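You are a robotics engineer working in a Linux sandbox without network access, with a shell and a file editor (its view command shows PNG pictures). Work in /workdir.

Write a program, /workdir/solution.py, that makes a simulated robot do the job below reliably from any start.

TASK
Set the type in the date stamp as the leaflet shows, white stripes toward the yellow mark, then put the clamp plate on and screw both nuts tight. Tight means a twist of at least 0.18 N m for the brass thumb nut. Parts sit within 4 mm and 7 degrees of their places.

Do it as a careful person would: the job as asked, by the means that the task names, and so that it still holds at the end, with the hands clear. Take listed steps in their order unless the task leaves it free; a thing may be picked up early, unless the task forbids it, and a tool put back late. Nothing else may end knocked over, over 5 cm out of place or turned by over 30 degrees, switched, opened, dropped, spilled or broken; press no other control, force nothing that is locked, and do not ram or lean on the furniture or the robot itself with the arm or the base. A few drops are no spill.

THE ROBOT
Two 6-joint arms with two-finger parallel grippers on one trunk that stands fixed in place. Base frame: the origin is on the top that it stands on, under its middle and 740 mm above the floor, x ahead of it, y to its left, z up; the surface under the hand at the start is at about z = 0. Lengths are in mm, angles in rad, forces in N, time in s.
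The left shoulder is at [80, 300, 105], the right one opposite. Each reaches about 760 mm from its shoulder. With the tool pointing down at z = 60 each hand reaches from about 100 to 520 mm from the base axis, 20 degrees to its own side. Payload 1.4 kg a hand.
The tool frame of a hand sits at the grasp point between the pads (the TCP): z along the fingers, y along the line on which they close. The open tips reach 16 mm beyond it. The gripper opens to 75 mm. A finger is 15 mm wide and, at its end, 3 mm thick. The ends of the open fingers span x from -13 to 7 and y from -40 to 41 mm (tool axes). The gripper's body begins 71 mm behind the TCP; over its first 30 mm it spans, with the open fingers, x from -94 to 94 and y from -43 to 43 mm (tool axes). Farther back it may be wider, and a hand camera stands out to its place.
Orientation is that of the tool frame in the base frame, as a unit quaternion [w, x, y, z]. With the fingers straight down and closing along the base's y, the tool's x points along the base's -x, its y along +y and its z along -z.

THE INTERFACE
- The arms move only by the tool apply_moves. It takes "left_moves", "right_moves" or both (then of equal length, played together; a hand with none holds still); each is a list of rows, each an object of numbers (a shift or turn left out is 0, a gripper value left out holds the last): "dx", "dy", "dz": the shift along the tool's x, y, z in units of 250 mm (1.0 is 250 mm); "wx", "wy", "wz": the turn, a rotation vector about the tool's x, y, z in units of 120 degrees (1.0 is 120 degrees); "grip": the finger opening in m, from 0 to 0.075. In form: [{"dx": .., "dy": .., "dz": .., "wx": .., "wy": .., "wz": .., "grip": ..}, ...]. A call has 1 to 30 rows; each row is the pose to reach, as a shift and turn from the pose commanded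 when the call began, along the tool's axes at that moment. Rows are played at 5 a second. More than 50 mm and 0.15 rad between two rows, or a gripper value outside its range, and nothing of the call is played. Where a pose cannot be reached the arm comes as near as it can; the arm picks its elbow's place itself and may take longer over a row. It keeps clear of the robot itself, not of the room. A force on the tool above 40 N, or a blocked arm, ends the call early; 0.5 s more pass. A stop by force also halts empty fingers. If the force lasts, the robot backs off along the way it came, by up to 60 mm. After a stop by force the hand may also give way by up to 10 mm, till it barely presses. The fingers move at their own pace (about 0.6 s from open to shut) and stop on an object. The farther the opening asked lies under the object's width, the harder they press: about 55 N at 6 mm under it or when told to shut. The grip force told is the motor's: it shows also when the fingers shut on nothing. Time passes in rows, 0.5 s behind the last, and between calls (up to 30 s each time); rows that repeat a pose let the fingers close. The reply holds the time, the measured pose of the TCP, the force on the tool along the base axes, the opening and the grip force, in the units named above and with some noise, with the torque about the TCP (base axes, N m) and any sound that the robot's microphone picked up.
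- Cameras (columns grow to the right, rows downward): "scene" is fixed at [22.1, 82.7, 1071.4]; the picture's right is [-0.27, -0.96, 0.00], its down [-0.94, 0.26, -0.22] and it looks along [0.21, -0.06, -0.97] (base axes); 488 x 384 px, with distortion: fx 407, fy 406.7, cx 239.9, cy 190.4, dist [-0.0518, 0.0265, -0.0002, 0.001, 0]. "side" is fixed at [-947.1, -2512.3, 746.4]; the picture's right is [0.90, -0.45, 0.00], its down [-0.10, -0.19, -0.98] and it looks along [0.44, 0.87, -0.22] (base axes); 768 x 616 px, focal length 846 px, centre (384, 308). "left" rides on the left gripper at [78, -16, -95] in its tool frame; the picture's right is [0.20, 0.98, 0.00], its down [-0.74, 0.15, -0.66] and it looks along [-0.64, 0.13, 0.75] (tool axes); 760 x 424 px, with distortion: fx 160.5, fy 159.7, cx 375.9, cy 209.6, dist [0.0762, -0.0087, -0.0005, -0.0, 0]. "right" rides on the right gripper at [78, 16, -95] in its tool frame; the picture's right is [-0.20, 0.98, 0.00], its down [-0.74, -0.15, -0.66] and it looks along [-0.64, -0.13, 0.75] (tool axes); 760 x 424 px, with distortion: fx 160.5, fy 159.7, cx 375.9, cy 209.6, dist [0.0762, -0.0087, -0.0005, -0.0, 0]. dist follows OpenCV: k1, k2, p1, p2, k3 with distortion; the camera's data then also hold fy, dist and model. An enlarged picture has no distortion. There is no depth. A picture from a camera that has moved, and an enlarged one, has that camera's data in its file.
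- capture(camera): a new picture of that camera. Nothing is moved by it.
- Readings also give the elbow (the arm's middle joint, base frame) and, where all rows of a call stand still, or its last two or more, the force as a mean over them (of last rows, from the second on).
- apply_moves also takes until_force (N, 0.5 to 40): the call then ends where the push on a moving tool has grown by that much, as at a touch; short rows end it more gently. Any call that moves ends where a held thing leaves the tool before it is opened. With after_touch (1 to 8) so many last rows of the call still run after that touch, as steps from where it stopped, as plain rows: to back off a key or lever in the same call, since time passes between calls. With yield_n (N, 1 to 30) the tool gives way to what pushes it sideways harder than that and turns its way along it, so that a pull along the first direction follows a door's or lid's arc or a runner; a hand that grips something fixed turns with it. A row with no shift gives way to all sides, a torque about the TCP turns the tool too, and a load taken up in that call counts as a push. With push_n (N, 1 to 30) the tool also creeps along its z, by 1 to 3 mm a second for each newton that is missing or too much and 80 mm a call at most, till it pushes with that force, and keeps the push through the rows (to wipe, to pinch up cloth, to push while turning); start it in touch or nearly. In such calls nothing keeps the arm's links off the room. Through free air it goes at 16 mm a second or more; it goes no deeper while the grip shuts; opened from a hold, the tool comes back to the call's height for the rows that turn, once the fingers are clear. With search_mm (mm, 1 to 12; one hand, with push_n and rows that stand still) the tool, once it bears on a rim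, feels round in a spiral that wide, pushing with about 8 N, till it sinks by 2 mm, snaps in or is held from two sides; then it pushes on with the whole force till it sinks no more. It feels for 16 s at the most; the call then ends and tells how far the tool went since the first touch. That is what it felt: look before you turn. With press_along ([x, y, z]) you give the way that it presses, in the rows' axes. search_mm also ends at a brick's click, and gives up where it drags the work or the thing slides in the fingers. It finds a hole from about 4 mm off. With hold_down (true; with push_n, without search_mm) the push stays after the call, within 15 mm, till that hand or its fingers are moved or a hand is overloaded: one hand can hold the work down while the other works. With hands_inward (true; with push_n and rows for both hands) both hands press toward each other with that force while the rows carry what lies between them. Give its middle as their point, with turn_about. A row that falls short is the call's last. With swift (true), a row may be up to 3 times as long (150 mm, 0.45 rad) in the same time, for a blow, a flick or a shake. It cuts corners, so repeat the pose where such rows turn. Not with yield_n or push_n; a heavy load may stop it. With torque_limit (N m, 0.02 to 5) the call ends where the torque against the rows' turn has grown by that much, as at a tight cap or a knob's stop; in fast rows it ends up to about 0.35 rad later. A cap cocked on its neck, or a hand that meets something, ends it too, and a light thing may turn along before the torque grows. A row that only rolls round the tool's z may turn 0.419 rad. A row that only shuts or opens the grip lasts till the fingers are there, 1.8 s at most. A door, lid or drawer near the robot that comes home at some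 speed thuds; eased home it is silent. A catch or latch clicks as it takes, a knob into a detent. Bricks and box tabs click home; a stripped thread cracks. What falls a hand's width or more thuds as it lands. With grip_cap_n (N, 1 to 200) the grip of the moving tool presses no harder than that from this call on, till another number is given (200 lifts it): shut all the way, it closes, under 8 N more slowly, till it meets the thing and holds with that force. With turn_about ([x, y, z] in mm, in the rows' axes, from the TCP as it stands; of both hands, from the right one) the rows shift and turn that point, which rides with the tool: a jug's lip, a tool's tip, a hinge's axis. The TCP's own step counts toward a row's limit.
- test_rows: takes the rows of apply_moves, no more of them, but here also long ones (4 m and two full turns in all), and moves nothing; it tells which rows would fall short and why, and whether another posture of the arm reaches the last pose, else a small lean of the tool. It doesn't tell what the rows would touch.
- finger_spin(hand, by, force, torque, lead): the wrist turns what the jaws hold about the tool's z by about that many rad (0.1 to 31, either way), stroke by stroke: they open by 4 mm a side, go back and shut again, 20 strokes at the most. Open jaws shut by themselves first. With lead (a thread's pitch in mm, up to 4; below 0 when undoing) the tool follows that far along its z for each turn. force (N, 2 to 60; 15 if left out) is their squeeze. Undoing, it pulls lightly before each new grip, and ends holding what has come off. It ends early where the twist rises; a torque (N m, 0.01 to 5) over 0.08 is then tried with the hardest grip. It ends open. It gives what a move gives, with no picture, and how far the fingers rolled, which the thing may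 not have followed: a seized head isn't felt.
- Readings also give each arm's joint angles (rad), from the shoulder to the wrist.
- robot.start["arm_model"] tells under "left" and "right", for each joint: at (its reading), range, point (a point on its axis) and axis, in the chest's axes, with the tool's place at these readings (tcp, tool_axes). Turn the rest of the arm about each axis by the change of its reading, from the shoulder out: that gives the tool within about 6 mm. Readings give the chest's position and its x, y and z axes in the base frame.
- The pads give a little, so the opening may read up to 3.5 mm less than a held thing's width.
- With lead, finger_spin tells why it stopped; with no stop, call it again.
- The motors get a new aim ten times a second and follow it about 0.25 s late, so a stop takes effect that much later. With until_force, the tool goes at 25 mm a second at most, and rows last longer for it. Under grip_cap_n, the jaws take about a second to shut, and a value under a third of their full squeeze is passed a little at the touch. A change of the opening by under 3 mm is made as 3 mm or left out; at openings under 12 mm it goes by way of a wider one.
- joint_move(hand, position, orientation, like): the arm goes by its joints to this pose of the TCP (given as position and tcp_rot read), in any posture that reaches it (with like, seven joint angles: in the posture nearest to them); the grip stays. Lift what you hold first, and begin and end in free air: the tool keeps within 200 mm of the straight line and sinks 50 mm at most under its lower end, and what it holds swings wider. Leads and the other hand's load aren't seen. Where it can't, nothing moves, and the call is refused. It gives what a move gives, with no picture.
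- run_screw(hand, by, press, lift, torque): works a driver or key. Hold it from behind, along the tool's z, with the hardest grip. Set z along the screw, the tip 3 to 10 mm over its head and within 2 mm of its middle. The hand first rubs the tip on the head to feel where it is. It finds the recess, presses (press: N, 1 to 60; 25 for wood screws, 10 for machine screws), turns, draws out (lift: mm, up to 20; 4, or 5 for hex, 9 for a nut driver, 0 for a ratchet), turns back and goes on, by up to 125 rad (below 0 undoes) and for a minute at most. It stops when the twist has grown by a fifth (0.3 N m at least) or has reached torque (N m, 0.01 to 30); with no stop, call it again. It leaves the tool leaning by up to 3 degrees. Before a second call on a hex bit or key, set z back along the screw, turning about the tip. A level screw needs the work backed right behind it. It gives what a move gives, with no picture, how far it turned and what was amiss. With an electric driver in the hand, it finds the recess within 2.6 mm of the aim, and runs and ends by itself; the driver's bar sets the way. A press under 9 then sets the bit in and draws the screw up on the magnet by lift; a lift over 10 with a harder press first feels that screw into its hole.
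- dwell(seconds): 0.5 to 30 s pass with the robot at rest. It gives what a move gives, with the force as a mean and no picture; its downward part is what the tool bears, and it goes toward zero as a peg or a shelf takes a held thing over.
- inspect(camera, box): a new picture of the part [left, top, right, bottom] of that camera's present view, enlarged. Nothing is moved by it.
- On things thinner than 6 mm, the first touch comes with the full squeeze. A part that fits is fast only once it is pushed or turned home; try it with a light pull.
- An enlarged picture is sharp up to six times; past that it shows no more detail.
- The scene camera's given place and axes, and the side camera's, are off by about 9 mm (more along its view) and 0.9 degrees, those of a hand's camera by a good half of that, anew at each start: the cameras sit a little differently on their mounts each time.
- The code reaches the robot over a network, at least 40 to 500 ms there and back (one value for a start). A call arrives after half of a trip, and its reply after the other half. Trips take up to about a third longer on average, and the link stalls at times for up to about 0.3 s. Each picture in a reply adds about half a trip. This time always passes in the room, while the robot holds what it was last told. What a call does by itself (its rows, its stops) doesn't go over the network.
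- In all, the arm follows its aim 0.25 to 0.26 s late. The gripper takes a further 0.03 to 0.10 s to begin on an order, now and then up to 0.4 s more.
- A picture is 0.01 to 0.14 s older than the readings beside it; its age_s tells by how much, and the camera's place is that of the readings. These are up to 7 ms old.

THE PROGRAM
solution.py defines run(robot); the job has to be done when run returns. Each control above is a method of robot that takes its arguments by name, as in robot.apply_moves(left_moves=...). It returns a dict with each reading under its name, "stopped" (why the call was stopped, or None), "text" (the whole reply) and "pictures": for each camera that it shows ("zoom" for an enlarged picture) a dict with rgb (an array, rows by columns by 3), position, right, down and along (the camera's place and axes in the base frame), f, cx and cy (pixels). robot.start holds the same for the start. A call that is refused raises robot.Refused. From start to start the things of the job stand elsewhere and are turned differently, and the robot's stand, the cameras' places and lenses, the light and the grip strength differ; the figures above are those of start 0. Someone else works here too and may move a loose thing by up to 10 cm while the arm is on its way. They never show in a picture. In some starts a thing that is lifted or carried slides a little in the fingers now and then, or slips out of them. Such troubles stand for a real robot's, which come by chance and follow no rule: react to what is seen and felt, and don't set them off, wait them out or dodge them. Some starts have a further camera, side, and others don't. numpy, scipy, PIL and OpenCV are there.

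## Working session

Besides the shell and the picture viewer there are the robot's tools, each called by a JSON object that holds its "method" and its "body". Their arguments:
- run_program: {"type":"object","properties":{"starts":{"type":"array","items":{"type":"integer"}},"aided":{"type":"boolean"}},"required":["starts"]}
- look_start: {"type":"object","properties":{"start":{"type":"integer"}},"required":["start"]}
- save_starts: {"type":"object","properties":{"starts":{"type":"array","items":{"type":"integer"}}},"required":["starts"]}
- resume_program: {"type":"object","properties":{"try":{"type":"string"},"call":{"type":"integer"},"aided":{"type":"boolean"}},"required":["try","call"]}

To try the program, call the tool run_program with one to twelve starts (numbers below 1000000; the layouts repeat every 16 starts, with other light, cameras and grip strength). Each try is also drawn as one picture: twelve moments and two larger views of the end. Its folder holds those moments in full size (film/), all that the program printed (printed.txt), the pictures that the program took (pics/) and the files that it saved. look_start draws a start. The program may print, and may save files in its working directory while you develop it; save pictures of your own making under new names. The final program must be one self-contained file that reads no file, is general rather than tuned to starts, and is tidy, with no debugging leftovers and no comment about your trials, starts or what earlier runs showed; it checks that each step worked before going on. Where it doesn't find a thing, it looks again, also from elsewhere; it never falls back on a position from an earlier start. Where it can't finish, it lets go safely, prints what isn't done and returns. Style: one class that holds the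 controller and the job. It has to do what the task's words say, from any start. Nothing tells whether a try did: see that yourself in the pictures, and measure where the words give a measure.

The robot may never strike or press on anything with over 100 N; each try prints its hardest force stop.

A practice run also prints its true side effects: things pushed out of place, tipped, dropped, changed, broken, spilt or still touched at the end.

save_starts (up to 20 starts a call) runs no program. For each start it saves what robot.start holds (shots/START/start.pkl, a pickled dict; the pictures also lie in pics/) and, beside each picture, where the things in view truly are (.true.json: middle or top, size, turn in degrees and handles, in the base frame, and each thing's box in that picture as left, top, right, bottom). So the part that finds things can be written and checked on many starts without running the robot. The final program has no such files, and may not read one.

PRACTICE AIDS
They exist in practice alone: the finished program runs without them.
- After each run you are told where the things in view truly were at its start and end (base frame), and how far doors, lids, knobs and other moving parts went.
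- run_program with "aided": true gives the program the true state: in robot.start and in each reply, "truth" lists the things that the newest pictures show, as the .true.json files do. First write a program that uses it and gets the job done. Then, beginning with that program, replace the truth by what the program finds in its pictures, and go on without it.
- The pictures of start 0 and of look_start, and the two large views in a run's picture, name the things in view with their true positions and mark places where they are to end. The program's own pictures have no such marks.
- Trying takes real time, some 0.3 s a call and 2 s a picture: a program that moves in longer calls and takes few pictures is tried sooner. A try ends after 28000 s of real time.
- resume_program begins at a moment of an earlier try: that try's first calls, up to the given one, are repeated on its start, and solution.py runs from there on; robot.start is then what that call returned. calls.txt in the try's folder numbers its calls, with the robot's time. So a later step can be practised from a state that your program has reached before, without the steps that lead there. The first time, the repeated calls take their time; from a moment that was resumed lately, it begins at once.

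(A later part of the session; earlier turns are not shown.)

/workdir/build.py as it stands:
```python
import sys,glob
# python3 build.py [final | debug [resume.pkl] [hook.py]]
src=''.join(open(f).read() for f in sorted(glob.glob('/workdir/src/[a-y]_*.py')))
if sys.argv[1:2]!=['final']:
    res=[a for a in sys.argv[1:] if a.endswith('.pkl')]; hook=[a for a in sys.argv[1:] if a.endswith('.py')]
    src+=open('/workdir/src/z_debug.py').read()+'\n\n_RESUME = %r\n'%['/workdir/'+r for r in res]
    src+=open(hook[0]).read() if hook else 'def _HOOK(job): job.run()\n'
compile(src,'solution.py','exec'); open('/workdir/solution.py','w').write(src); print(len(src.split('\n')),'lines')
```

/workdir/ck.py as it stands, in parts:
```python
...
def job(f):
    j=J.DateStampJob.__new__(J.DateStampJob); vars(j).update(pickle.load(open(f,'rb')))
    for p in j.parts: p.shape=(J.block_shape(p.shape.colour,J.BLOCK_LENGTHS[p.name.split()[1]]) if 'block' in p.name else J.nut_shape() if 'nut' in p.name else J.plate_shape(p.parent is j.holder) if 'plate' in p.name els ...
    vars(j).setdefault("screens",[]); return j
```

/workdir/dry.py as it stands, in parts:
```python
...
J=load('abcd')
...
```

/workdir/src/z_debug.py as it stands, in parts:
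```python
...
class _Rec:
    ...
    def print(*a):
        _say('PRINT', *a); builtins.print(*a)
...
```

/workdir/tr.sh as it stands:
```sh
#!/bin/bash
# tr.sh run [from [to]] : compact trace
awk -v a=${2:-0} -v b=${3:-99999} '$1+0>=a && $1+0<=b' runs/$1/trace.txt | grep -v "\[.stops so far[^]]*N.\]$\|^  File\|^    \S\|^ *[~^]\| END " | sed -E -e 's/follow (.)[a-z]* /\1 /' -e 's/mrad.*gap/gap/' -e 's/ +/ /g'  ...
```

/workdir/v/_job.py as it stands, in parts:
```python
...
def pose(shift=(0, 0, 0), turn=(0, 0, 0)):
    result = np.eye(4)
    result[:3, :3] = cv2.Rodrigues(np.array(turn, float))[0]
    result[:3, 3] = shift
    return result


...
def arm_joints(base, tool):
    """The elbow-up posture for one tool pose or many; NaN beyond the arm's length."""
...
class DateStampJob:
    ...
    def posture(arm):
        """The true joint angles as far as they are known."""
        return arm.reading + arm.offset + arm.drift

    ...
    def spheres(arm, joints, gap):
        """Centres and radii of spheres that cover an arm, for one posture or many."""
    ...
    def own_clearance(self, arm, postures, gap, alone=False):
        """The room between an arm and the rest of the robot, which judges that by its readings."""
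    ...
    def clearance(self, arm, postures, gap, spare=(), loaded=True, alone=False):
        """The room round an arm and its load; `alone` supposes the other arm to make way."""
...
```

```bash
cd /workdir && cat src/b_see.py | head -420
```

```text
class DateStampJob:
    """The controller (estimating, seeing, moving, planning) and the job that is done with it."""

    def __init__(self, robot):
        self.robot = robot
        self.random = np.random.default_rng(0)
        self.covariance = np.zeros((0, 0))
        self.nodes = []
        self.lenses = robot.start["pictures"]
        place = self.given_pose(self.lenses["scene"])
        self.cameras = {"scene": self.add_node("scene camera", None, place, 12, 0.013)}
        self.arms = [self.add_arm("left", 1), self.add_arm("right", -1)]
        self.holder = self.add_part("holder", holder_shape(), [])
        lengths = np.array(list(BLOCK_LENGTHS.values()))
        middles = dict(zip(BLOCK_LENGTHS, lengths.cumsum() - (lengths + lengths.sum()) / 2))
        self.blocks = [
            self.add_part(f"{colour} {name} block", block_shape(colour, BLOCK_LENGTHS[name]),
                          [pose((middles[name], y, SLOT_FLOOR))])
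            for colour, y in ROWS.items() for name in SETTING_ORDER]
        self.plate = self.add_part("clamp plate", plate_shape(), [pose(HOLDER_TOP * Z)])
        studs = [pose((x, 0, HOLDER_TOP + PLATE_THICKNESS)) for x in (-STUD_X, STUD_X)]
        self.nuts = [self.add_part(f"nut {k}", nut_shape(), studs) for k in (1, 2)]
        for nut in self.nuts:
            vars(nut).update(tight=False, idle_twists=[0.1], small_steps=0, unseen=0)
        self.parts = [self.holder, *self.blocks, self.plate, *self.nuts]
        # Fixed obstacles: bounding planes and the distance to keep from them.
        self.mast = [(solid(points), 16) for points in MAST]
        self.body = self.mast + [(solid(carry(arm.base, BASE_PLATE)), 3) for arm in self.arms]
        self.fixtures, self.screens = {}, []
        self.leaflet = None
        self.table = None
        self.shift_due = True

    # ------------------------------------------------------------------------- estimating

    def add_state(self, deviations):
        known = len(self.covariance)
        self.covariance = np.pad(self.covariance, (0, len(deviations)))
        self.covariance[known:, known:] = np.diag(np.square(deviations))
        return slice(known, known + len(deviations))

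    def add_node(self, name, parent, local, shift_error, turn_error):
        """A frame whose pose on its parent (a part, an arm, or None for the base) is estimated."""
        state = self.add_state(np.r_[shift_error * np.ones(3), turn_error * np.ones(3)])
        node = Record(name=name, parent=parent, local=local, state=state)
        self.nodes.append(node)
        return node

    def add_part(self, name, shape, places):
        """A part with its places on the holder; `facing` counts the looks that showed its mark."""
        part = self.add_node(name, None, SAME, 1, 1)
        vars(part).update(shape=shape, places=places, known=False, upset=False, facing=0,
                          failures=[])
        return part

    def add_arm(self, name, side):
        """An arm with the errors of its joint readings, and its camera."""
        ranges = np.delete(self.robot.start["arm_model"][name]["range"], 2, 0)
        lowest, highest = np.sort((ranges.T - JOINT_ZERO) * JOINT_SIGNS[name], 0)
        lowest[2] = -1.08    # the elbow stays bent
        arm = Record(name=name, side=side, base=pose((60, 300 * side, 105)), lowest=lowest,
                     highest=highest, offset=np.zeros(6), drift=np.zeros(6),
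                     offsets=self.add_state([0.03] * 6), drifts=self.add_state([0.004] * 6),
                     lag=JOINT_LAG.copy(), rising=np.ones(6, int), astray=True, refusals=[],
                     held=None, width=0, doubts=0)
        self.read(arm, self.robot.start)
        arm.command = arm.reading
        arm.pictured = (arm.reading, arm.rising)
        arm.mount = inv(self.where(arm)) @ self.given_pose(self.lenses[name])
        self.cameras[name] = self.add_node(name + " camera", arm, arm.mount, (4, 4, 6.5), 0.007)
        return arm

    def read(self, arm, reply):
        tool = pose(reply[arm.name + "_position"])
        tool[:3, :3] = Rotation.from_quat(np.roll(reply[arm.name + "_tcp_rot"], -1)).as_matrix()
        arm.reading = arm_joints(arm.base, tool)
        arm.gap, arm.angles = reply[arm.name + "_finger_gap"], reply[arm.name + "_joint angles"]
        arm.twist = reply[arm.name + "_moment"][2]

    @staticmethod
    def posture(arm):
        """The true joint angles as far as they are known."""
        return arm.reading + arm.offset + arm.drift

    def where(self, node):
        """The pose of a part, a camera or an arm's tool in the base frame."""
        if node is None:
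            return SAME
        if hasattr(node, "reading"):
            return arm_frames(node.base, self.posture(node))[-1]
        return self.where(node.parent) @ node.local

    def middle(self, part):
        return carry(self.where(part), [part.shape.centre])[0]

    def sensitivity(self, node):
        """How a node's pose changes with the filter's state."""
        result = np.zeros((6, len(self.covariance)))
        if hasattr(node, "reading"):
            *frames, tool = arm_frames(node.base, self.posture(node))
            columns = [adjoint(inv(frame) @ tool)[:, 3:] @ axis
                       for frame, (_, axis) in zip(frames, LINKS)]
            result[:, node.offsets] = result[:, node.drifts] = np.transpose(columns)
        elif node is not None:
            result = adjoint(node.local) @ self.sensitivity(node.parent)
            if node.state is not None:
                result[:, node.state] += np.eye(6)
        return result

    def expectation(self, part, camera):
        """A part's pose as seen from a camera, with its sensitivity and its covariance."""
        seen = inv(self.where(camera)) @ self.where(part)
        slope = self.sensitivity(part) - adjoint(seen) @ self.sensitivity(camera)
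        return seen, slope, slope @ self.covariance @ slope.T

    def loosen(self, part, deviations, forget=False):
        """Add doubt to a part's pose: shifts and turns along and about its parent's axes."""
        if forget:
            self.covariance[part.state] = 0
            self.covariance[:, part.state] = 0
        axes = np.kron(np.eye(2), part.local[:3, :3])
        self.covariance[part.state, part.state] += axes.T @ np.diag(np.square(deviations)) @ axes

    def attach(self, part, parent, place, deviations):
        """Note that a part now rides on `parent`, at about this pose in the base frame."""
        part.parent, part.local, part.known = parent, inv(self.where(parent)) @ place, True
        self.loosen(part, deviations, forget=True)

    def relabel(self, part, twin):
        """Describe a part by a frame in which it looks the same."""
        part.local = part.local @ twin
        self.covariance[part.state] = adjoint(twin) @ self.covariance[part.state]
        self.covariance[:, part.state] = self.covariance[:, part.state] @ adjoint(twin).T

    def absorb(self, part, camera, fit):
        """The iterated Kalman update with a fitted outline."""
        total = np.zeros(len(self.covariance))
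        for _ in range(3):
            seen, slope, spread = self.expectation(part, camera)
            gain = self.covariance @ slope.T @ inv(np.eye(6) + fit.information @ spread)
            innovation = between(seen, fit.seen) + slope @ total
            step = gain @ (fit.information @ innovation + fit.pull) - total
            total += step
            for node in self.nodes:
                node.local = moved(node.local, step[node.state])
            for arm in self.arms:
                arm.offset, arm.drift = arm.offset + step[arm.offsets], arm.drift + step[arm.drifts]
        self.covariance -= gain @ fit.information @ slope @ self.covariance
        self.covariance = (self.covariance + self.covariance.T) / 2

    def age(self, arm):
        """Sag and backlash change with the posture and with the way that each joint last went."""
        reading, rising = arm.pictured
        travel = norm(arm.reading - reading)
        kept = np.exp(-travel)
        arm.drift = kept * arm.drift
        self.covariance[arm.drifts] *= kept
        self.covariance[:, arm.drifts] *= kept
        self.covariance[arm.drifts, arm.drifts] += np.diag(
            0.004 ** 2 * (1 - kept ** 2 + (rising != arm.rising))
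            + min(travel + 0.0005, 0.0015) ** 2)
        arm.pictured = (arm.reading, arm.rising)

    # ----------------------------------------------------------------------------- seeing

    @staticmethod
    def given_pose(picture):
        result = pose(picture["position"])
        axes = np.c_[picture["right"], picture["down"], picture["along"]]
        result[:3, :3] = Rotation.from_matrix(axes).as_matrix()
        return result

    def lens_pixels(self, name, points):
        """Where points in a camera's frame lie in its plain, distorted picture."""
        lens = self.lenses[name]
        matrix = np.array([[lens["f"], 0, lens["cx"]],
                           [0, lens.get("fy", lens["f"]), lens["cy"]], Z])
        distortion = np.array(lens.get("dist", [0] * 5), float)
        slopes = np.clip(points[:, :2] / np.maximum(points[:, 2:], 1), -2, 2)
        rays = np.c_[slopes, np.ones(len(points))]
        return cv2.projectPoints(rays, np.zeros(3), np.zeros(3), matrix, distortion)[0][:, 0]

    def photo(self, name, points=None, border=0, corner=None):
        """An undistorted picture: of all in view, enlarged round some points, or of one corner."""
        camera = self.cameras[name]
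        size = np.array(self.lenses[name]["rgb"].shape[1::-1])
        low, high = np.zeros(2), size
        if corner is not None:
            low = 0.44 * size * corner
            high = low + 0.56 * size
        if points is not None:
            points = np.vstack([points + step for step in np.r_[np.eye(3), -np.eye(3)] * border])
            pixels = self.lens_pixels(name, carry(inv(self.where(camera)), points)).clip(0, size)
            half = size * np.clip((np.ptp(pixels, axis=0) / size).max(), 1 / 6, 1) / 2
            middle = np.clip((pixels.min(0) + pixels.max(0)) / 2, half, size - half)
            low, high = middle - half, middle + half
        reply = self.robot.inspect(camera=name, box=[int(v) for v in (*low, *high)])
        picture = reply["pictures"]["zoom"]
        arm = camera.parent
        if arm is not None:    # the arm may have crept on since its last reading
            given = self.given_pose(picture)
            mount = inv(arm_frames(arm.base, arm.reading)[-1]) @ given
            arm.mount = moved(arm.mount, 0.05 * between(arm.mount, mount))
            arm.reading = arm_joints(arm.base, given @ inv(arm.mount))
            self.age(arm)
        rgb = cv2.GaussianBlur(picture["rgb"].astype(np.float32), (0, 0), 0.7)
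        return Record(name=name, camera=camera, rgb=rgb, f=picture["f"],
                      level=np.percentile(rgb.mean(2), 65), size=np.array(rgb.shape[1::-1]),
                      centre=np.array([picture["cx"], picture["cy"]]))

    @staticmethod
    def pixels(view, points):
        return points[..., :2] / np.maximum(points[..., 2:], 1) * view.f + view.centre

    @staticmethod
    def sample(image, pixels):
        grid = pixels.reshape(len(pixels), -1, 2).astype(np.float32)
        values = cv2.remap(image, grid, None, cv2.INTER_LINEAR, borderMode=cv2.BORDER_REPLICATE)
        return values.reshape(pixels.shape[:-1] + image.shape[2:])

    def ground(self, view, pixel, height):
        """The point at that height in the base frame which a pixel shows."""
        camera = self.where(view.camera)
        ray = camera[:3, :3] @ np.r_[(pixel - view.centre) / view.f, 1]
        return camera[:3, 3] + ray * (height - camera[2, 3]) / min(ray[2], -1e-3)

    def behind_robot(self, camera, points, margin=0):
        """Which points a camera can't see for the arms, its own fingers or the mast."""
        eye = self.where(camera)[:3, 3]
        rays, lengths = unit(points - eye), norm(points - eye, axis=1)
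        hidden = np.zeros(len(points), bool)
        for planes, _ in self.mast:
            hidden |= entry(planes, eye, points, margin) < 1
        for arm in self.arms:
            centres, radii = self.spheres(arm, self.posture(arm), arm.gap)
            if camera.parent is arm:
                keep = (norm(centres - eye, axis=1) > radii + 55) & (radii > 20)
                centres, radii = centres[keep], radii[keep]
                to_tool = inv(self.where(arm))
                for side, sections in itertools.product((-1, 1), (FINGER[:3], FINGER[2:])):
                    planes = solid(finger_points(sections, side, arm.gap))
                    hidden |= entry(planes @ to_tool, eye, points, 1.2) < 1
            along = rays @ (centres - eye).T
            near = ((centres - eye) ** 2).sum(1) - along ** 2 < (radii + margin) ** 2
            hidden |= (near & (along > 0) & (along < lengths[:, None])).any(1)
        return hidden

    def behind_leaflet(self, camera, points):
        """Which points a camera can't see for the leaflet or the wall at its back."""
        eye = self.where(camera)[:3, 3]
        return np.any([entry(planes, eye, points) < 1 for planes in self.screens], 0)

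    def hidden(self, part, camera, points, blending=True):
        """Which points are covered, or are blending with something of the part's own colour."""
        if part.name == "fingertips":
            return np.zeros(len(points), bool)
        eye = self.where(camera)[:3, 3]
        hidden = self.behind_robot(camera, points) | self.behind_leaflet(camera, points)
        for other in self.parts:
            if other.known and other is not (self.holder if part.name == "stud" else part):
                to_other = inv(self.where(other))
                limit = np.inf if blending and other.shape.colour == part.shape.colour else 1
                margin = -2 if other is self.holder and part is self.plate else 0.8
                for planes in other.shape.solids:
                    hidden |= entry(planes @ to_other, eye, points, margin) < limit
        return hidden

    def outline(self, part, view, seen):
        """The points of a part's outline that a picture should show if it has this pose."""
        shape, eye = part.shape, inv(seen)[:, 3]
        keep = (shape.face @ eye > 0) != (shape.other_face @ eye > 0)
        point, kind = shape.point[keep], shape.kind[keep]
        across = np.cross(unit(point - eye[:3]), shape.stride[keep])
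        out = unit(across) * np.sign((across * shape.outward[keep]).sum(1))[:, None]
        point = point + shape.rounding * out
        probe = point + 0.7 * out
        free = np.all([entry(planes, eye[:3], probe) == np.inf for planes in shape.solids], 0)
        in_camera = carry(seen, point)
        pixel = self.pixels(view, in_camera)
        keep = ((free | (kind != shape.colour)) & (in_camera[:, 2] > 15)
                & (pixel > 4).all(1) & (pixel < view.size - 5).all(1))
        scale = view.f / np.maximum(in_camera[:, 2], 1)
        weight = np.minimum(norm(across, axis=1) * scale / 4, 1) * [EDGE_KINDS[k][2] for k in kind]
        whole = weight[free | (kind != shape.colour)].sum()
        probe = carry(self.where(view.camera) @ seen, probe[keep])
        keep[keep] = ~self.hidden(part, view.camera, probe)
        normal = (out @ seen[:3, :3].T)[keep, :2]
        scale = scale[keep] / norm(normal, axis=1)
        slope = np.c_[out, np.cross(point, out)][keep] * scale[:, None]
        if shape.colour == "brass":
            slope[:, 5] = 0
        return Record(pixel=pixel[keep], normal=unit(normal), slope=slope, scale=scale,
                      kind=kind[keep], weight=weight[keep], share=weight[keep].sum() / whole)

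    def edge_scores(self, view, outline, reach):
        """Along each outline point's normal: how clear an edge is at each pixel, and just where."""
        steps = np.arange(-reach - 3, reach + 4)
        normal = outline.normal[:, None, None]
        grid = (outline.pixel[:, None, None] + normal * steps[:, None, None]
                + normal[..., ::-1] * [1, -1] * np.array([[-2], [0], [2]]))
        profile = self.sample(view.rgb, grid).mean(2)
        drop = profile[:, :-4] + profile[:, 1:-3] - profile[:, 3:-1] - profile[:, 4:]
        drop /= 2 * view.level
        inside = tints(profile[:, :-6], view.level)
        strength = np.zeros(drop.shape[:2])
        allowed = np.ones((len(drop), 2 * reach + 1), bool)
        for kind, (mix, clear, _) in EDGE_KINDS.items():
            rows = outline.kind == kind
            strength[rows] = (drop[rows] @ mix if mix else norm(drop[rows], axis=2)) / clear
            if kind == "rim":
                strength[rows] = np.hypot(strength[rows], drop[rows] @ (-0.9, 0, 1.1) / 0.05)
            if kind in inside:
                allowed[rows] = inside[kind][rows]
        before, here, after = strength[:, :-2], strength[:, 1:-1], strength[:, 2:]
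        peak = allowed & (here >= before) & (here > after) & (here > 0.35)
        exact = steps[3:-3] + 0.5 * (before - after) / np.minimum(before - 2 * here + after, -1e-9)
        return np.where(peak, here / (here + 0.7), 0).astype(np.float32), np.where(peak, exact, 0)

    def rough_fit(self, part, view, seen, spread):
        """Search the likely poses for the one whose outline meets most edges."""
        outline = self.outline(part, view, seen)
        if len(outline.pixel) < 12:
            return seen
        wander = np.sqrt(((outline.slope @ spread) * outline.slope).sum(1).mean())
        reach = int(np.clip(4 * wander + 4, 8, 110))
        scores = self.edge_scores(view, outline, reach)[0]
        weight = 60 * outline.weight / outline.weight.sum()
        mean, cover, firmness = np.zeros(6), 1.5 * spread, inv(spread)
        for blur in np.geomspace(max(wander / 2.5, 1.5), 1.2, 8):
            table = np.minimum(cv2.GaussianBlur(scores, (0, 1), blur) * 2.5 * blur, 0.8)
            steps = mean + self.random.normal(size=(700, 6)) @ np.linalg.cholesky(cover).T
            columns = np.clip(np.rint(steps @ outline.slope.T).astype(int) + reach, 0, 2 * reach)
            merit = table[np.arange(len(table)), columns] @ weight
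            merit -= (steps @ firmness * steps).sum(1) / 4
            best = steps[np.argsort(-merit)[:30]]
            mean, cover = best[:10].mean(0), 1.3 * np.cov(best.T) + 0.05 * cover
        return moved(seen, mean)

    def fit(self, part, view, expected, spread):
        """Fit a part's outline to a picture, near the pose expected; None if it doesn't show."""
        spread = spread + np.diag(np.repeat([0.3, 0.003], 3) ** 2)
        seen, firmness = self.rough_fit(part, view, expected, spread), inv(spread)
        for tolerance in (4, 2.5, 1.5, 1):
            outline = self.outline(part, view, seen)
            if outline.weight.sum() < 8:
                return None
            scores, places = self.edge_scores(view, outline, 12)
            width = tolerance * np.hypot(0.7, 0.2 * outline.scale)
            best = (scores / (1 + (places / width[:, None] / 1.5) ** 4)).argmax(1)
            score, miss = (table[np.arange(len(best)), best] for table in (scores, places))
            trust = (score > 0) * outline.weight / (0.3 ** 2 + (0.15 * outline.scale) ** 2)
            trust *= min(1, 20 / outline.weight.sum())
            step = np.zeros(6)
            for _ in range(3):
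                error = miss - outline.slope @ step
                weighted = outline.slope.T * trust / (1 + (error / width) ** 2) ** 2
                information = weighted @ outline.slope
                step = np.linalg.solve(information + firmness,
                                       weighted @ miss - firmness @ between(expected, seen))
            seen = moved(seen, step)
        error = miss - outline.slope @ step
        offset = between(expected, seen)
        support = np.average((score > 0) & (abs(error) < 1.5 * width), weights=outline.weight)
        return Record(seen=seen, information=information, pull=weighted @ error, outline=outline,
                      share=outline.share, support=support, surprise=offset @ firmness @ offset)

    @staticmethod
    def convincing(fit, support=0.62):
        """Whether enough of the outline shows, lies on edges, and is near where it was expected."""
        return fit is not None and fit.support > support and fit.share > 0.12 and fit.surprise < 30

    def track(self, part, view):
        """Refine a part's pose from a picture; tells whether it is where it was thought to be."""
        seen, _, spread = self.expectation(part, view.camera)
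        fits = [self.fit(part, view, seen @ guess, spread) for guess in part.shape.guesses]
        # Little may show of the windows of a plate that has fallen against something.
        dim = part is self.plate and part.upset and part.parent is not self.holder
        fits = [fit for fit in fits if self.convincing(fit, 0.42 if dim else 0.62)]
        if not fits:
            return False
        self.absorb(part, view.camera, max(fits, key=lambda fit: fit.support * fit.share ** 0.3))
        self.read_mark(part, view)
        return True

    def read_mark(self, part, view):
        """See on which long side the stripe or yellow mark is, and count that side as -y."""
        mark, place = part.shape.mark, self.where(part)
        if mark is None:
            return
        seen = inv(self.where(view.camera)) @ place
        eye = inv(seen)[:3, 3]
        side = np.sign(eye[1])
        xs = np.linspace(-mark.half, mark.half, 15)
        points = np.array([box(xs, [side * mark.y], [z]) for z in np.linspace(*mark.band, 30)])
        pixels = self.pixels(view, carry(seen, points))
        hidden = self.hidden(part, view.camera, carry(place, points).reshape(-1, 3), blending=False)
        inside = ((pixels > 2) & (pixels < view.size - 3)).all(2)
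        clear = (inside & ~hidden.reshape(inside.shape)).all(0)
        if abs(eye[1]) < mark.y or clear.sum() < 7:
            return
        across = unit(pixels[-1, -1] - pixels[-1, 0])[::-1] * [1, -1]
        thickness = abs((pixels[-1, 7] - pixels[0, 7]) @ across) * mark.height / np.ptp(mark.band)
        lines = np.median(np.log(self.sample(view.rgb, pixels[:, clear]) + 8) @ mark.mix, axis=1)
        # The mark is a bright line with darker ones on both sides; the other side is all even.
        beside = np.maximum(np.minimum.accumulate(lines), np.minimum.accumulate(lines[::-1])[::-1])
        if (lines - beside).max() > 0.5 and thickness > 3:
            part.facing -= 2 * side
        elif np.ptp(lines) < 0.3 and thickness > 6 and abs(unit(eye)[1]) > 0.3:
            part.facing += side
        if part.facing < 0 and part.parent not in self.arms:
            part.facing *= -1
            self.relabel(part, pose(turn=np.pi * Z))

    def remoteness(self, point):
        """How far a point is from the foot of the nearer arm."""
        return min(norm((point - arm.base[:3, 3])[:2]) for arm in self.arms)

    def blobs(self, view, colour):
        """Patches of a colour that are about as large as a block or a nut, and within reach."""
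        mask = tints(view.rgb, view.level)[colour].astype(np.uint8)
```

{"method": "run_program", "body": {"starts": [216]}}

```text
start 216: the program ran to its end; ended at 1095 s after 711 calls; force stops 0; side effects: none; picture: runs/072_start216/film.png
truly, at the start (base frame, mm): type holder middle [252.0, 220.0, 24.0], turned -178.0 degrees; red word block middle [345.0, 345.0, 17.0], turned -37.0 degrees; red day block middle [269.0, -150.0, 17.0], turned -23.0 degrees; red month block middle [339.0, 415.0, 17.0], turned 143.0 degrees; red year block middle [413.0, 317.0, 17.0], turned -19.0 degrees; blue word block middle [145.0, 26.0, 17.0], turned -90.0 degrees; blue day block middle [536.0, 379.0, 17.0], turned -167.0 degrees; blue month block middle [194.0, -31.0, 17.0], turned 152.0 degrees; blue year block middle [588.0, 426.0, 17.0], turned -28.0 degrees; clamp plate middle [441.0, 57.0, 4.0], turned 46.0 degrees; brass thumb nut middle [527.0, 290.0, 7.0], turned -5.0 degrees; brass thumb nut middle [293.0, 16.0, 7.0], turned -46.0 degrees; date stamp leaflet middle [551.0, -56.0, 133.0], turned -135.0 degrees
truly, at the end (base frame, mm): type holder middle [257.0, 205.0, 24.0], turned -179.0 degrees; red word block middle [216.0, 190.0, 37.0], turned -179.0 degrees; red day block middle [250.0, 190.0, 37.0], turned -179.0 degrees; red month block middle [273.0, 191.0, 37.0], turned -179.0 degrees; red year block middle [305.0, 191.0, 37.0], turned -179.0 degrees; blue word block middle [215.0, 220.0, 37.0], turned -179.0 degrees; blue day block middle [249.0, 220.0, 37.0], turned -179.0 degrees; blue month block middle [272.0, 220.0, 37.0], turned -179.0 degrees; blue year block middle [304.0, 221.0, 37.0], turned -179.0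 degrees; clamp plate middle [257.0, 206.0, 34.0], turned -179.0 degrees; brass thumb nut middle [153.0, 204.0, 45.0], turned 28.0 degrees; brass thumb nut middle [361.0, 206.0, 45.0], turned 175.0 degrees; date stamp leaflet middle [551.0, -56.0, 133.0], turned -135.0 degrees
The type is set and both nuts are tight.
sim 1095 s, wall 1443 s, 711 calls
```

```bash
cd /workdir && cat > solution.py <<'EOF'
def run(robot):
    print(robot.start["text"])
    print(robot.start["stopped"])
EOF
W=170 ./tr.sh 072_start216 45 75 | grep -v " fit "
```

```text
 45 p37 39.6 register left [array([ 0.5, -1.4, 0.9, 0.6, -1.6, 1.6])] [ 2.3 6.7 -4.2]
 46 p38 39.6 identify red [ 262. -162. 12.] red day [ 265.1 -150.8 -0. -0.1 0.1 -22.4] 1.0
 46 p38 39.6 look left red day True [ 265.1 -150.8 -0. -0.1 0.1 -22.4] facing 1.0
 47 p39 39.6 identify blue [136. 25. 12.] blue word [140.4 26. 0.1 -0.1 0.1 -90.3] 1.0
 47 p39 39.6 look left blue word True [140.4 26. 0.1 -0.1 0.1 -90.3] facing 1.0
 48 p40 39.6 identify blue [189. -34. 12.] blue month [191. -30.8 -0. 0. 0.1 152.1] 4.0
 48 p40 39.6 look left blue month True [191. -30.8 -0. 0. 0.1 152.1] facing 4.0
 48 p40 39.6 > park left
 50 p40 48.6 l [273.4 300.7 182.5] err [-0.4 0.7 2.9] gap 20.4 F [0.3, -0.5, -2.2] M -0.03
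 50 p40 48.6 > visit 75
 50 p40 48.6 > park left
 51 p40 50.2 l [253.4 392.2 178. ] err [ 0.9 -0.8 -1.6] gap 20.4 F [1.3, -1.2, 2.3] M 0.01
 52 p40 54.5 r [280.3 211.1 166.6] err [1.4 1.1 0.9] gap 75.1 F [0.9, 5.0, 3.4] M -0.09
 54 p42 54.5 register right [array([ 0.7, -0.1, -1.4, -1.4, 1.6, 1.3])] [3.5 0.2 1.2]
 55 p43 54.5 identify red [339. 382. 12.] None None None
 55 p43 54.5 look right red month True [336.5 416.6 -0.1 0.2 -0.1 143.2] facing 1.0
 56 p44 54.5 identify red [415. 322. 12.] red year [410.6 318.9 -0.1 0.1 -0. -18.8] 4.0
 56 p44 54.5 look right red year True [410.6 318.9 -0.1 0.1 -0. -18.8] facing 4.0
 57 p45 54.5 identify red [342. 366. 12.] None None None
 57 p45 54.5 identify red [411. 338. 12.] None None None
 57 p45 54.5 look right red word True [342.1 346.1 0.2 0.3 -0. -36.5] facing 4.0
 58 p46 54.5 look right holder True [ 249.8 222.5 0.5 -0.3 0.2 -177.7] facing 3.0
 58 p46 54.5 > visit 20
 59 p46 59.6 r [163.2 116.7 133.2] err [ 1.3 -1.5 -0.7] gap 20.4 F [1.3, 9.0, 3.0] M -0.07
 61 p48 59.6 register right [array([ 2.5, 0.2, -0.2, -3.2, -1.6, 0.3])] [ 3.5 -0.1 1.1]
 62 p49 59.6 identify red [343. 374. 12.] None None None
 62 p49 59.6 look right red word True [342.1 351.5 0.1 0.3 -0.1 -35.4] facing 6.0
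 63 p50 59.6 identify red [417. 334. 12.] red year [411.3 325.8 -0.2 0.1 -0.1 -17.6] 6.0
 63 p50 59.6 look right red year True [411.3 325.8 -0.2 0.1 -0.1 -17.6] facing 6.0
 64 p51 59.6 identify blue [147. 21. 12.] blue word [150.2 27.9 0.2 -0.2 0.2 -88.7] 1.0
 64 p51 59.6 look right blue word True [150.2 27.9 0.2 -0.2 0.2 -88.7] facing 1.0
 65 p52 59.6 look right holder True [ 252.5 226.4 0.4 -0.2 0.4 -176.4] facing 4.0
 65 p52 59.6 > park right
 66 p52 67.3 r [ 263.3 -236.4 181. ] err [-1. 0.4 1.5] gap 20.4 F [0.2, 1.3, 1.0] M 0.05
 66 p52 67.3 > set_type
 66 p52 67.3 INSTALL red day call 66 offsets [array([ 1.9, -0.4, 0.2, 0.5, -0.9, 1.6]), array([ 2.4, 0.2, -0. , -3.9, -1. , -0.1])]
 66 p52 67.3 plan red day ('right', array([ -6.6, -0. , 31.2, 0. , 168. , -0. ]), 14)
 66 p52 67.3 > pick red day
 67 p52 69.6 r [ 265.1 -138.9 71.1] err [-1.3 -0.5 -0.9] gap 29.6 F [-0.4, -0.7, 1.1] M 0.06
 68 p53 69.6 identify red [ 283. -145. 12.] red day [ 283.2 -142.9 -0.3 -0.2 -0. -20.6] 1.0
 68 p53 69.6 look right red day True [ 283.2 -142.9 -0.3 -0.2 -0. -20.6] facing 1.0
 69 p53 71.6 r [ 271.2 -137.7 56.3] err [-0.7 0.8 -0.9] gap 29.6 F [0.0, 0.5, 1.1] M 0.03
 70 p54 71.6 identify red [ 288. -147. 12.] red day [ 283.6 -143. -0.3 -0.2 -0. -20.5] 1.0
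 70 p54 71.6 look right red day True [ 283.6 -143. -0.3 -0.2 -0. -20.5] facing 1.0
 71 p54 73.2 settle right [-0.7 1.1 -0.8] [-0.1 0.1 0.1] lag [ 7. -13. -2. 4. 6. 4.]
 72 p54 74.4 r [ 275.5 -140.4 39.4] err [-0.2 -0.6 -0.3] gap 29.6 F [2.2, 1.2, 3.1] M -0.02
 73 p54 75.6 r [ 277.7 -140.6 31.3] err [0.2 0. 0.4] gap 29.6 F [-0.3, -0.2, 2.0] M -0.08
 73 p54 75.6 settle right [ 0.3 -0.1 0.4] [ 0. -0.1 -0.2] lag [ 3. -9. -10. 9. -6. 10.]
 74 p54 76.8 grip right 0 12.9
 75 p54 78.0 r [ 276.7 -141.1 38.5] err [-0.3 -0.7 -0.3] gap 12.9 F [1.6, 0.7, -4.0] M 0.0
```

{"method": "resume_program", "body": {"try": "runs/071_start216", "call": 59}}

```text
start 216: the program ran to its end; ended at 65 s after 0 calls; force stops 0; side effects: none; picture: runs/073_start216/film.png
truly, at the start (base frame, mm): type holder middle [252.0, 220.0, 24.0], turned -178.0 degrees; red word block middle [345.0, 345.0, 17.0], turned -37.0 degrees; red day block middle [269.0, -150.0, 17.0], turned -23.0 degrees; red month block middle [339.0, 415.0, 17.0], turned 143.0 degrees; red year block middle [413.0, 317.0, 17.0], turned -19.0 degrees; blue word block middle [145.0, 26.0, 17.0], turned -90.0 degrees; blue day block middle [536.0, 379.0, 17.0], turned -167.0 degrees; blue month block middle [194.0, -31.0, 17.0], turned 152.0 degrees; blue year block middle [588.0, 426.0, 17.0], turned -28.0 degrees; clamp plate middle [441.0, 57.0, 4.0], turned 46.0 degrees; brass thumb nut middle [527.0, 290.0, 7.0], turned -5.0 degrees; brass thumb nut middle [293.0, 16.0, 7.0], turned -46.0 degrees; date stamp leaflet middle [551.0, -56.0, 133.0], turned -135.0 degrees
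truly, at the end (base frame, mm): type holder middle [252.0, 220.0, 24.0], turned -178.0 degrees; red word block middle [345.0, 345.0, 17.0], turned -37.0 degrees; red day block middle [269.0, -150.0, 17.0], turned -23.0 degrees; red month block middle [339.0, 415.0, 17.0], turned 143.0 degrees; red year block middle [413.0, 317.0, 17.0], turned -19.0 degrees; blue word block middle [145.0, 26.0, 17.0], turned -90.0 degrees; blue day block middle [536.0, 379.0, 17.0], turned -167.0 degrees; blue month block middle [194.0, -31.0, 17.0], turned 152.0 degrees; blue year block middle [588.0, 426.0, 17.0], turned -28.0 degrees; clamp plate middle [441.0, 57.0, 4.0], turned 46.0 degrees; brass thumb nut middle [527.0, 290.0, 7.0], turned -5.0 degrees; brass thumb nut middle [293.0, 16.0, 7.0], turned -46.0 degrees; date stamp leaflet middle [551.0, -56.0, 133.0], turned -135.0 degrees
t: 64.7
left_position: [279.6, 298.8, 181.7]
left_tcp_rot: [0.18, -0.018, 0.984, 0.0]
left_contact_force: [1.5, 0.4, 3.9]
left_moment: [-0.08, 0.08, -0.04]
left_finger_gap: 20.4
left_gripper_force: 0.0
left_joint angles: [0.003, -0.337, 0.0, 1.874, 1.241, 1.58, 0.038]
left_elbow: [-7.0, 299.9, 354.2]
right_position: [177.6, 231.9, 146.0]
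right_tcp_rot: [-0.267, 0.926, -0.257, 0.063]
right_contact_force: [-0.5, 0.8, 1.2]
right_moment: [-0.07, -0.09, -0.02]
right_finger_gap: 20.4
right_gripper_force: 0.0
right_joint angles: [1.492, 0.724, 0.0, 0.888, 1.012, 1.789, -1.166]
right_elbow: [74.8, -105.9, 302.8]
left joints allow a turn about the tool's z of: [2.269, -2.094]
chest position: [-0.0, 0.0, 105.2]
chest axes: [[1.0, 0.0, 0.0], [0.0, 1.0, 0.0], [0.0, 0.0, 1.0]]
stops so far: 1
None
```

{"method": "resume_program", "body": {"try": "runs/071_start216", "call": 57}}

```text
start 216: the program ran to its end; ended at 58 s after 0 calls; force stops 0; side effects: none; picture: runs/074_start216/film.png
truly, at the start (base frame, mm): type holder middle [252.0, 220.0, 24.0], turned -178.0 degrees; red word block middle [345.0, 345.0, 17.0], turned -37.0 degrees; red day block middle [269.0, -150.0, 17.0], turned -23.0 degrees; red month block middle [339.0, 415.0, 17.0], turned 143.0 degrees; red year block middle [413.0, 317.0, 17.0], turned -19.0 degrees; blue word block middle [145.0, 26.0, 17.0], turned -90.0 degrees; blue day block middle [536.0, 379.0, 17.0], turned -167.0 degrees; blue month block middle [194.0, -31.0, 17.0], turned 152.0 degrees; blue year block middle [588.0, 426.0, 17.0], turned -28.0 degrees; clamp plate middle [441.0, 57.0, 4.0], turned 46.0 degrees; brass thumb nut middle [527.0, 290.0, 7.0], turned -5.0 degrees; brass thumb nut middle [293.0, 16.0, 7.0], turned -46.0 degrees; date stamp leaflet middle [551.0, -56.0, 133.0], turned -135.0 degrees
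truly, at the end (base frame, mm): type holder middle [252.0, 220.0, 24.0], turned -178.0 degrees; red word block middle [345.0, 345.0, 17.0], turned -37.0 degrees; red day block middle [269.0, -150.0, 17.0], turned -23.0 degrees; red month block middle [339.0, 415.0, 17.0], turned 143.0 degrees; red year block middle [413.0, 317.0, 17.0], turned -19.0 degrees; blue word block middle [145.0, 26.0, 17.0], turned -90.0 degrees; blue day block middle [536.0, 379.0, 17.0], turned -167.0 degrees; blue month block middle [194.0, -31.0, 17.0], turned 152.0 degrees; blue year block middle [588.0, 426.0, 17.0], turned -28.0 degrees; clamp plate middle [441.0, 57.0, 4.0], turned 46.0 degrees; brass thumb nut middle [527.0, 290.0, 7.0], turned -5.0 degrees; brass thumb nut middle [293.0, 16.0, 7.0], turned -46.0 degrees
t: 58.0
left_position: [314.1, 334.4, 386.9]
left_tcp_rot: [0.468, -0.076, 0.88, 0.029]
left_contact_force: [0.4, 2.2, 0.7]
left_moment: [-0.06, -0.01, 0.0]
left_finger_gap: 20.4
left_gripper_force: 0.0
left_joint angles: [-0.131, -0.335, 0.0, 1.208, 1.293, 1.585, 0.035]
left_elbow: [-6.0, 290.9, 354.2]
right_position: [188.6, 196.0, 165.7]
right_tcp_rot: [-0.22, 0.902, -0.343, -0.144]
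right_contact_force: [-1.9, -5.0, -1.8]
right_moment: [-0.03, -0.05, -0.05]
right_finger_gap: 75.1
right_gripper_force: 0.0
right_joint angles: [1.314, 0.642, 0.0, 0.862, 1.155, 1.337, -1.044]
right_elbow: [104.8, -127.9, 315.8]
left joints allow a turn about the tool's z of: [2.269, -2.094]
chest position: [-0.0, 0.0, 105.2]
chest axes: [[1.0, 0.0, 0.0], [0.0, 1.0, 0.0], [0.0, 0.0, 1.0]]
None
```

{"method": "resume_program", "body": {"try": "runs/071_start216", "call": 58}}

```text
start 216: the program ran to its end; ended at 60 s after 0 calls; force stops 0; side effects: none; picture: runs/075_start216/film.png
truly, at the start (base frame, mm): type holder middle [252.0, 220.0, 24.0], turned -178.0 degrees; red word block middle [345.0, 345.0, 17.0], turned -37.0 degrees; red day block middle [269.0, -150.0, 17.0], turned -23.0 degrees; red month block middle [339.0, 415.0, 17.0], turned 143.0 degrees; red year block middle [413.0, 317.0, 17.0], turned -19.0 degrees; blue word block middle [145.0, 26.0, 17.0], turned -90.0 degrees; blue day block middle [536.0, 379.0, 17.0], turned -167.0 degrees; blue month block middle [194.0, -31.0, 17.0], turned 152.0 degrees; blue year block middle [588.0, 426.0, 17.0], turned -28.0 degrees; clamp plate middle [441.0, 57.0, 4.0], turned 46.0 degrees; brass thumb nut middle [527.0, 290.0, 7.0], turned -5.0 degrees; brass thumb nut middle [293.0, 16.0, 7.0], turned -46.0 degrees; date stamp leaflet middle [551.0, -56.0, 133.0], turned -135.0 degrees
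truly, at the end (base frame, mm): type holder middle [252.0, 220.0, 24.0], turned -178.0 degrees; red word block middle [345.0, 345.0, 17.0], turned -37.0 degrees; red day block middle [269.0, -150.0, 17.0], turned -23.0 degrees; red month block middle [339.0, 415.0, 17.0], turned 143.0 degrees; red year block middle [413.0, 317.0, 17.0], turned -19.0 degrees; blue word block middle [145.0, 26.0, 17.0], turned -90.0 degrees; blue day block middle [536.0, 379.0, 17.0], turned -167.0 degrees; blue month block middle [194.0, -31.0, 17.0], turned 152.0 degrees; blue year block middle [588.0, 426.0, 17.0], turned -28.0 degrees; clamp plate middle [441.0, 57.0, 4.0], turned 46.0 degrees; brass thumb nut middle [527.0, 290.0, 7.0], turned -5.0 degrees; brass thumb nut middle [293.0, 16.0, 7.0], turned -46.0 degrees
t: 59.9
left_position: [313.9, 334.3, 387.1]
left_tcp_rot: [0.469, -0.077, 0.879, 0.029]
left_contact_force: [0.2, 0.7, 0.6]
left_moment: [-0.02, 0.0, 0.0]
left_finger_gap: 20.4
left_gripper_force: 0.0
left_joint angles: [-0.133, -0.337, 0.0, 1.208, 1.293, 1.583, 0.035]
left_elbow: [-7.0, 290.9, 354.2]
right_position: [177.4, 231.8, 146.2]
right_tcp_rot: [-0.268, 0.926, -0.257, 0.063]
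right_contact_force: [-0.3, 0.6, 1.6]
right_moment: [0.0, 0.03, 0.04]
right_finger_gap: 20.4
right_gripper_force: 0.2
right_joint angles: [1.494, 0.724, 0.0, 0.888, 1.012, 1.791, -1.166]
right_elbow: [74.8, -105.9, 302.8]
right joints allow a turn about the tool's z of: [3.316, -0.873]
the left upper arm leant on something, up to 5 N
chest position: [-0.0, 0.0, 105.2]
chest axes: [[1.0, 0.0, 0.0], [0.0, 1.0, 0.0], [0.0, 0.0, 1.0]]
stops so far: 1
stopped in row 5 (left hand): the arm was blocked (upper arm on the other arm); the commanded pose is now the measured one
stopped in row 5 (left hand): the arm was blocked (upper arm on the other arm); the commanded pose is now the measured one
```

```bash
cd /workdir && python3 build.py && sed -n 100,210p src/a_math.py && cat ck.py && ls runs/072_start216/*.pkl
```

```text
2363 lines
# --------------------------------------------------------------------------------- the robot

UPPER_ARM, FOREARM, WRIST, HAND, OFFSET = 264.0, (245.0, 0.0, 60.0), 73.95, 166.3, 44.0
LINKS = [((0, 0, 0), Z), ((20, 0, 0), Y), ((0, 0, UPPER_ARM), Y), (FOREARM, Y),
         ((WRIST, 0, 0), Z), ((0, 0, 0), X)]
FLANGE = pose((HAND, 0, -OFFSET), np.pi / 2 * Y)
DOWN = pose(turn=np.pi * Y)
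JOINT_ZERO = np.array([0, 0, np.pi / 2, 0, np.pi / 2, 0])
JOINT_SIGNS = {"left": (-1, 1, 1, 1, 1, -1), "right": (1, 1, 1, 1, -1, 1)}
# First guess of reading minus command for falling and for rising joints; refined as the arm moves.
JOINT_LAG = 1e-3 * np.array([[4, 13, 11, 9, 7, 6], [-4, -9, -9, -7, -6, -6]])
FOLDED, RAISED = np.array([[0, -0.35, 0.32, 1.25, 0, 0], [0, -0.35, -0.35, 1.3, 0, 0]])
# A finger's cross sections: z, least and greatest x, thickness.
FINGER = [(16, -5.5, 5.1, 2.9), (13.6, -8.3, 5.15, 3.3), (-9, -25.7, 5.7, 7), (-50, -58, 10, 21),
          (-71, -90, 10, 21)]
# The mast between the arms leans back from its foot and bears a head.
MAST = [np.vstack([ring(50, 0, 12), ring(50, 55, 12), ring(36, 90, 12)]),
        np.vstack([ring(20, 90, 8), ring(20, 545, 8) - 180 * X]),
        np.vstack([ring(20, 545, 8) - 180 * X, box((-200, -80), (-40, 40), (625, 710))])]
BASE_PLATE = box((-37, 37), (-101, 101), (-105, -93))
# How far the robot keeps a hand from the spheres of an upper arm, from the elbow down to the foot.
GUARDS = np.array([0, 0, 0, 0, 8, 34, 20])
# Stretches of the list of spheres that cover an arm from its fingertips to its foot.
GRIPPER_PART, WRIST_PART, UPPER_PART = slice(-16), slice(-16, -13), slice(-7, None)
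MOVING_PART, FIXED_PART = slice(-2), slice(-2, None)


def arm_frames(base, joints):
    """The frames of the six joints and of the tool, for one posture or many."""
    joints = np.asarray(joints)
    frames = [base]
    for k, (offset, axis) in enumerate(LINKS):
        angle = joints[..., k, None, None]
        cross = np.pad(np.cross(np.eye(3), axis), (0, 1))
        frames.append(frames[-1] @ (pose(offset) + np.sin(angle) * cross
                                    + (1 - np.cos(angle)) * (cross @ cross)))
    return frames[1:] + [frames[-1] @ FLANGE]


def arm_joints(base, tool):
    """The elbow-up posture for one tool pose or many; NaN beyond the arm's length."""
    along, across = tool[..., :3, 2], tool[..., :3, 0]
    centre = tool[..., :3, 3] - HAND * along - OFFSET * across - base[:3, 3]
    swing = np.arctan2(centre[..., 1], centre[..., 0])
    ahead = np.stack([np.cos(swing), np.sin(swing), 0 * swing], -1)
    aside = np.cross(Z, ahead)
    bend = np.arcsin(np.clip((along * aside).sum(-1), -1, 1))
    pitch = np.arctan2(-along[..., 2], (along * ahead).sum(-1))
    out = norm(centre[..., :2], axis=-1) - LINKS[1][0][0] - WRIST * np.cos(pitch)
    up = centre[..., 2] + WRIST * np.sin(pitch)
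    span = np.hypot(out, up)
    cosine = (UPPER_ARM ** 2 + span ** 2 - norm(FOREARM) ** 2) / (2 * UPPER_ARM * span)
    shoulder = np.arctan2(out, up) - np.arccos(np.where(abs(cosine) < 1, cosine, np.nan))
    forearm = np.arctan2(FOREARM[2], FOREARM[0]) - np.arctan2(
        up - UPPER_ARM * np.cos(shoulder), out - UPPER_ARM * np.sin(shoulder))
    below = -np.sin(pitch)[..., None] * ahead - np.cos(pitch)[..., None] * Z
    roll = np.arctan2((across * np.cross(along, below)).sum(-1), (across * below).sum(-1))
    return np.stack([swing, shoulder, forearm - shoulder, pitch - forearm, bend, roll], -1)


def stretch(spheres, which):
    """Some of a group of spheres (centres, radii)."""
    return spheres[0][..., which, :], spheres[1][which]


def finger_points(sections, side, gap):
    return np.vstack([box((back, front), side * (gap / 2 + np.array([0, thick])), [z])
                      for z, back, front, thick in sections])


def hand_spheres(side, gap):
    """Spheres (x, y, z, radius) in the tool frame that cover fingers, gripper and camera."""
    finger = [(3.5, 14.5, 1.5), (-4.5, 14.5, 1.5), (3, 7, 2.7), (-4, 7, 2.7), (-11, 7, 2.7),
              (2, -4, 4), (-8, -4, 4), (-18, -4, 4), (1, -19, 7), (-13, -19, 7), (-27, -19, 7),
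              (0, -38, 11), (-20, -38, 11), (-40, -38, 11), (-4, -58, 14), (-34, -58, 14),
              (-60, -60, 14), (-83, -62, 16)]
    spheres = [(x, s * (gap / 2 + 0.8 * r), z, r) for s in (-1, 1) for x, z, r in finger]
    spheres += [(x, y, -90, 23) for x in (-74, -44, -12) for y in (-24, 24)]
    spheres += [(-OFFSET, 0, -128, 40), (10, -8 * side, -132, 16), (45, -12 * side, -118, 16),
                (80, -16 * side, -97, 20)]
    return np.array(spheres)


# --------------------------------------------------------------------------------- the parts

SLOT_FLOOR, HOLDER_TOP, STUD_TOP, STUD_X, SLOT_Y = 20.0, 30.0, 47.0, 104.0, 15.0
BLOCK_HEIGHT, PLATE_THICKNESS, NUT_HEIGHT = 33.0, 8.0, 14.0
# A nut takes the thread this high over the plate. The twist (N m) that it is given is twice the
# 0.18 asked, as the torque is reckoned from the motors.
THREAD_LENGTH, THREAD_PITCH, NUT_TWIST = 6.0, 1.0, 0.36
TURN_STEPS = 52    # strokes are planned in so many steps to the full turn
# The leaflet's steps: the red row away from the yellow mark, then the blue one, each from the
# left as seen from the mark.
ROWS = {"red": SLOT_Y, "blue": -SLOT_Y}
BLOCK_LENGTHS = {"year": 36, "month": 28, "day": 19, "word": 46}
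# The short blocks go in first, while there is room beside them for the fingers.
SETTING_ORDER = ("day", "month", "year", "word")
SMALL_PART_COLOURS = ("red", "blue", "brass")
# A part that was dropped may lie on other things: heights and tilts to try, and the added doubt.
PERCHES = [(0, 0 * X), (32, 0 * X), (50, 0 * X), (12, 0 * X), (28, -0.2 * Y), (28, 0.2 * Y),
           (16, -0.5 * X), (16, 0.5 * X), (28, -0.95 * X), (28, 0.95 * X)]
PERCH_DOUBT = np.array([6, 6, 10, 0.1, 0.1, 0.03])
# For each kind of edge: the mix of red, green and blue that drops across it from inside to
# outside (None where any change counts), how large a drop is a clear one as a share of the
# picture's brightness, and how much the edge has to say on whether a fit is right.
EDGE_KINDS = {"red": ((1, -1.15, 0), 0.15, 1), "blue": ((-1, 0, 1), 0.15, 1),
              "brass": ((0.5, 0.5, -1.25), 0.15, 0.15), "dark": ((-0.33, -0.33, -0.33), 0.25, 1),
              "hollow": ((-0.33, -0.33, -0.33), 0.07, 1), "rim": ((0.33, 0.33, 0.33), 0.1, 1),
              "steel": ((0.33, 0.33, 0.33), 0.15, 1), "face": (None, 0.12, 1),
              "bore": (None, 0.07, 2)}

from dry import *
np.set_printoptions(linewidth=200,precision=2,suppress=True)
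def job(f):
    j=J.DateStampJob.__new__(J.DateStampJob); vars(j).update(pickle.load(open(f,'rb')))
    for p in j.parts: p.shape=(J.block_shape(p.shape.colour,J.BLOCK_LENGTHS[p.name.split()[1]]) if 'block' in p.name else J.nut_shape() if 'nut' in p.name else J.plate_shape(p.parent is j.holder) if 'plate' in p.name else J.holder_shape())
    vars(j).setdefault("screens",[]); return j
runs/072_start216/ck_110.pkl
runs/072_start216/ck_134.pkl
runs/072_start216/ck_173.pkl
runs/072_start216/ck_215.pkl
runs/072_start216/ck_239.pkl
runs/072_start216/ck_271.pkl
runs/072_start216/ck_316.pkl
runs/072_start216/ck_368.pkl
runs/072_start216/ck_395.pkl
runs/072_start216/ck_527.pkl
runs/072_start216/ck_66.pkl
runs/072_start216/log.pkl
```

```bash
cd /workdir && cat > t1.py <<'EOF'
from ck import *
from scipy.spatial.transform import Rotation as R
j=job('runs/072_start216/ck_66.pkl')
L,Rt=j.arms
def setarm(a,p,q,g):
    t=J.pose(p); t[:3,:3]=R.from_quat(np.roll(q,-1)).as_matrix(); a.reading=J.arm_joints(a.base,t); a.gap=g
setarm(L,[313.9,334.3,387.1],[0.469,-0.077,0.879,0.029],20.4)
setarm(Rt,[177.4,231.8,146.2],[-0.268,0.926,-0.257,0.063],20.4)
print(L.reading,Rt.reading,np.degrees(L.offset),np.degrees(Rt.offset))
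for off in (0,1):
    sl=j.spheres(L,L.reading+off*L.offset,20); sr=j.spheres(Rt,Rt.reading+off*Rt.offset,20)
    d=np.linalg.norm(sr[0][:,None]-sl[0][None],axis=2)-sr[1][:,None]-sl[1][None]
    for k in np.argsort(d.ravel())[:5]:
        a,b=np.unravel_index(k,d.shape); print(off,d[a,b].round(1),a-len(sr[1]),sr[0][a],sr[1][a],b-len(sl[1]),sl[0][b],sl[1][b])
print('own',j.own_clearance(Rt,j.posture(Rt),20),'alone',j.own_clearance(Rt,j.posture(Rt),20,True),j.clearance(Rt,j.posture(Rt),75,alone=True))
setarm(Rt,[188.6,196.0,165.7],[-0.22,0.902,-0.343,-0.144],75)
print('before: own',j.own_clearance(Rt,j.posture(Rt),75),'alone',j.own_clearance(Rt,j.posture(Rt),75,True))
EOF
python3 t1.py; python3 - <<'EOF'
import cv2,glob
fs=sorted(glob.glob('/workdir/runs/075_start216/film/*'));print(fs[-3:])
EOF
grep -l "leant\|blocked" runs/0[5-7]*/trace.txt | while read f; do echo $f; grep -h "leant\|blocked" $f | cut -c1-260; done
```

```text
[ 0.13 -0.34 -0.36  1.29  0.02 -0.04] [ 1.49  0.72 -0.68  1.01 -0.22 -1.17] [ 1.85 -0.42  0.23  0.51 -0.94  1.63] [ 2.36  0.18 -0.01 -3.91 -1.05 -0.13]
0 14.0 -44 [100.33 261.86 212.61] 16.0 -4 [ 46.97 298.29 199.35] 36.0
0 25.7 -26 [ 80.16 228.84 188.48] 16.0 -4 [ 46.97 298.29 199.35] 36.0
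0 25.8 -25 [101.48 245.14 236.81] 23.0 -4 [ 46.97 298.29 199.35] 36.0
0 28.7 -44 [100.33 261.86 212.61] 16.0 -3 [ 63.4  300.45 152.17] 36.0
0 28.9 -25 [101.48 245.14 236.81] 23.0 -5 [ 30.54 296.14 246.52] 36.0
1 -5.8 -44 [ 79.37 272.59 219.47] 16.0 -4 [ 46.35 297.76 199.1 ] 36.0
1 6.3 -25 [ 80.61 254.4  242.58] 23.0 -5 [ 29.66 295.02 246.16] 36.0
1 7.3 -26 [ 60.79 240.55 192.87] 16.0 -4 [ 46.35 297.76 199.1 ] 36.0
1 8.7 -44 [ 79.37 272.59 219.47] 16.0 -5 [ 29.66 295.02 246.16] 36.0
1 11.3 -25 [ 80.61 254.4  242.58] 23.0 -4 [ 46.35 297.76 199.1 ] 36.0
own -8.726294435731702 alone 24.38188545166588 29.656762698075795
before: own 25.66309067121354 alone 77.09682932961172
['/workdir/runs/075_start216/film/09_60s.png', '/workdir/runs/075_start216/film/10_60s.png', '/workdir/runs/075_start216/film/11_60s.png']
runs/061_start172/trace.txt
 894 p458 1216.4   REPLY apply_moves ["right hand out of reach, approached as far as the arm can: row 22 (row 22: the arm would meet the robot's body; short by 9.0 mm and 0.052 rad)", 'the right forearm leant on something, up to 10 N']
```

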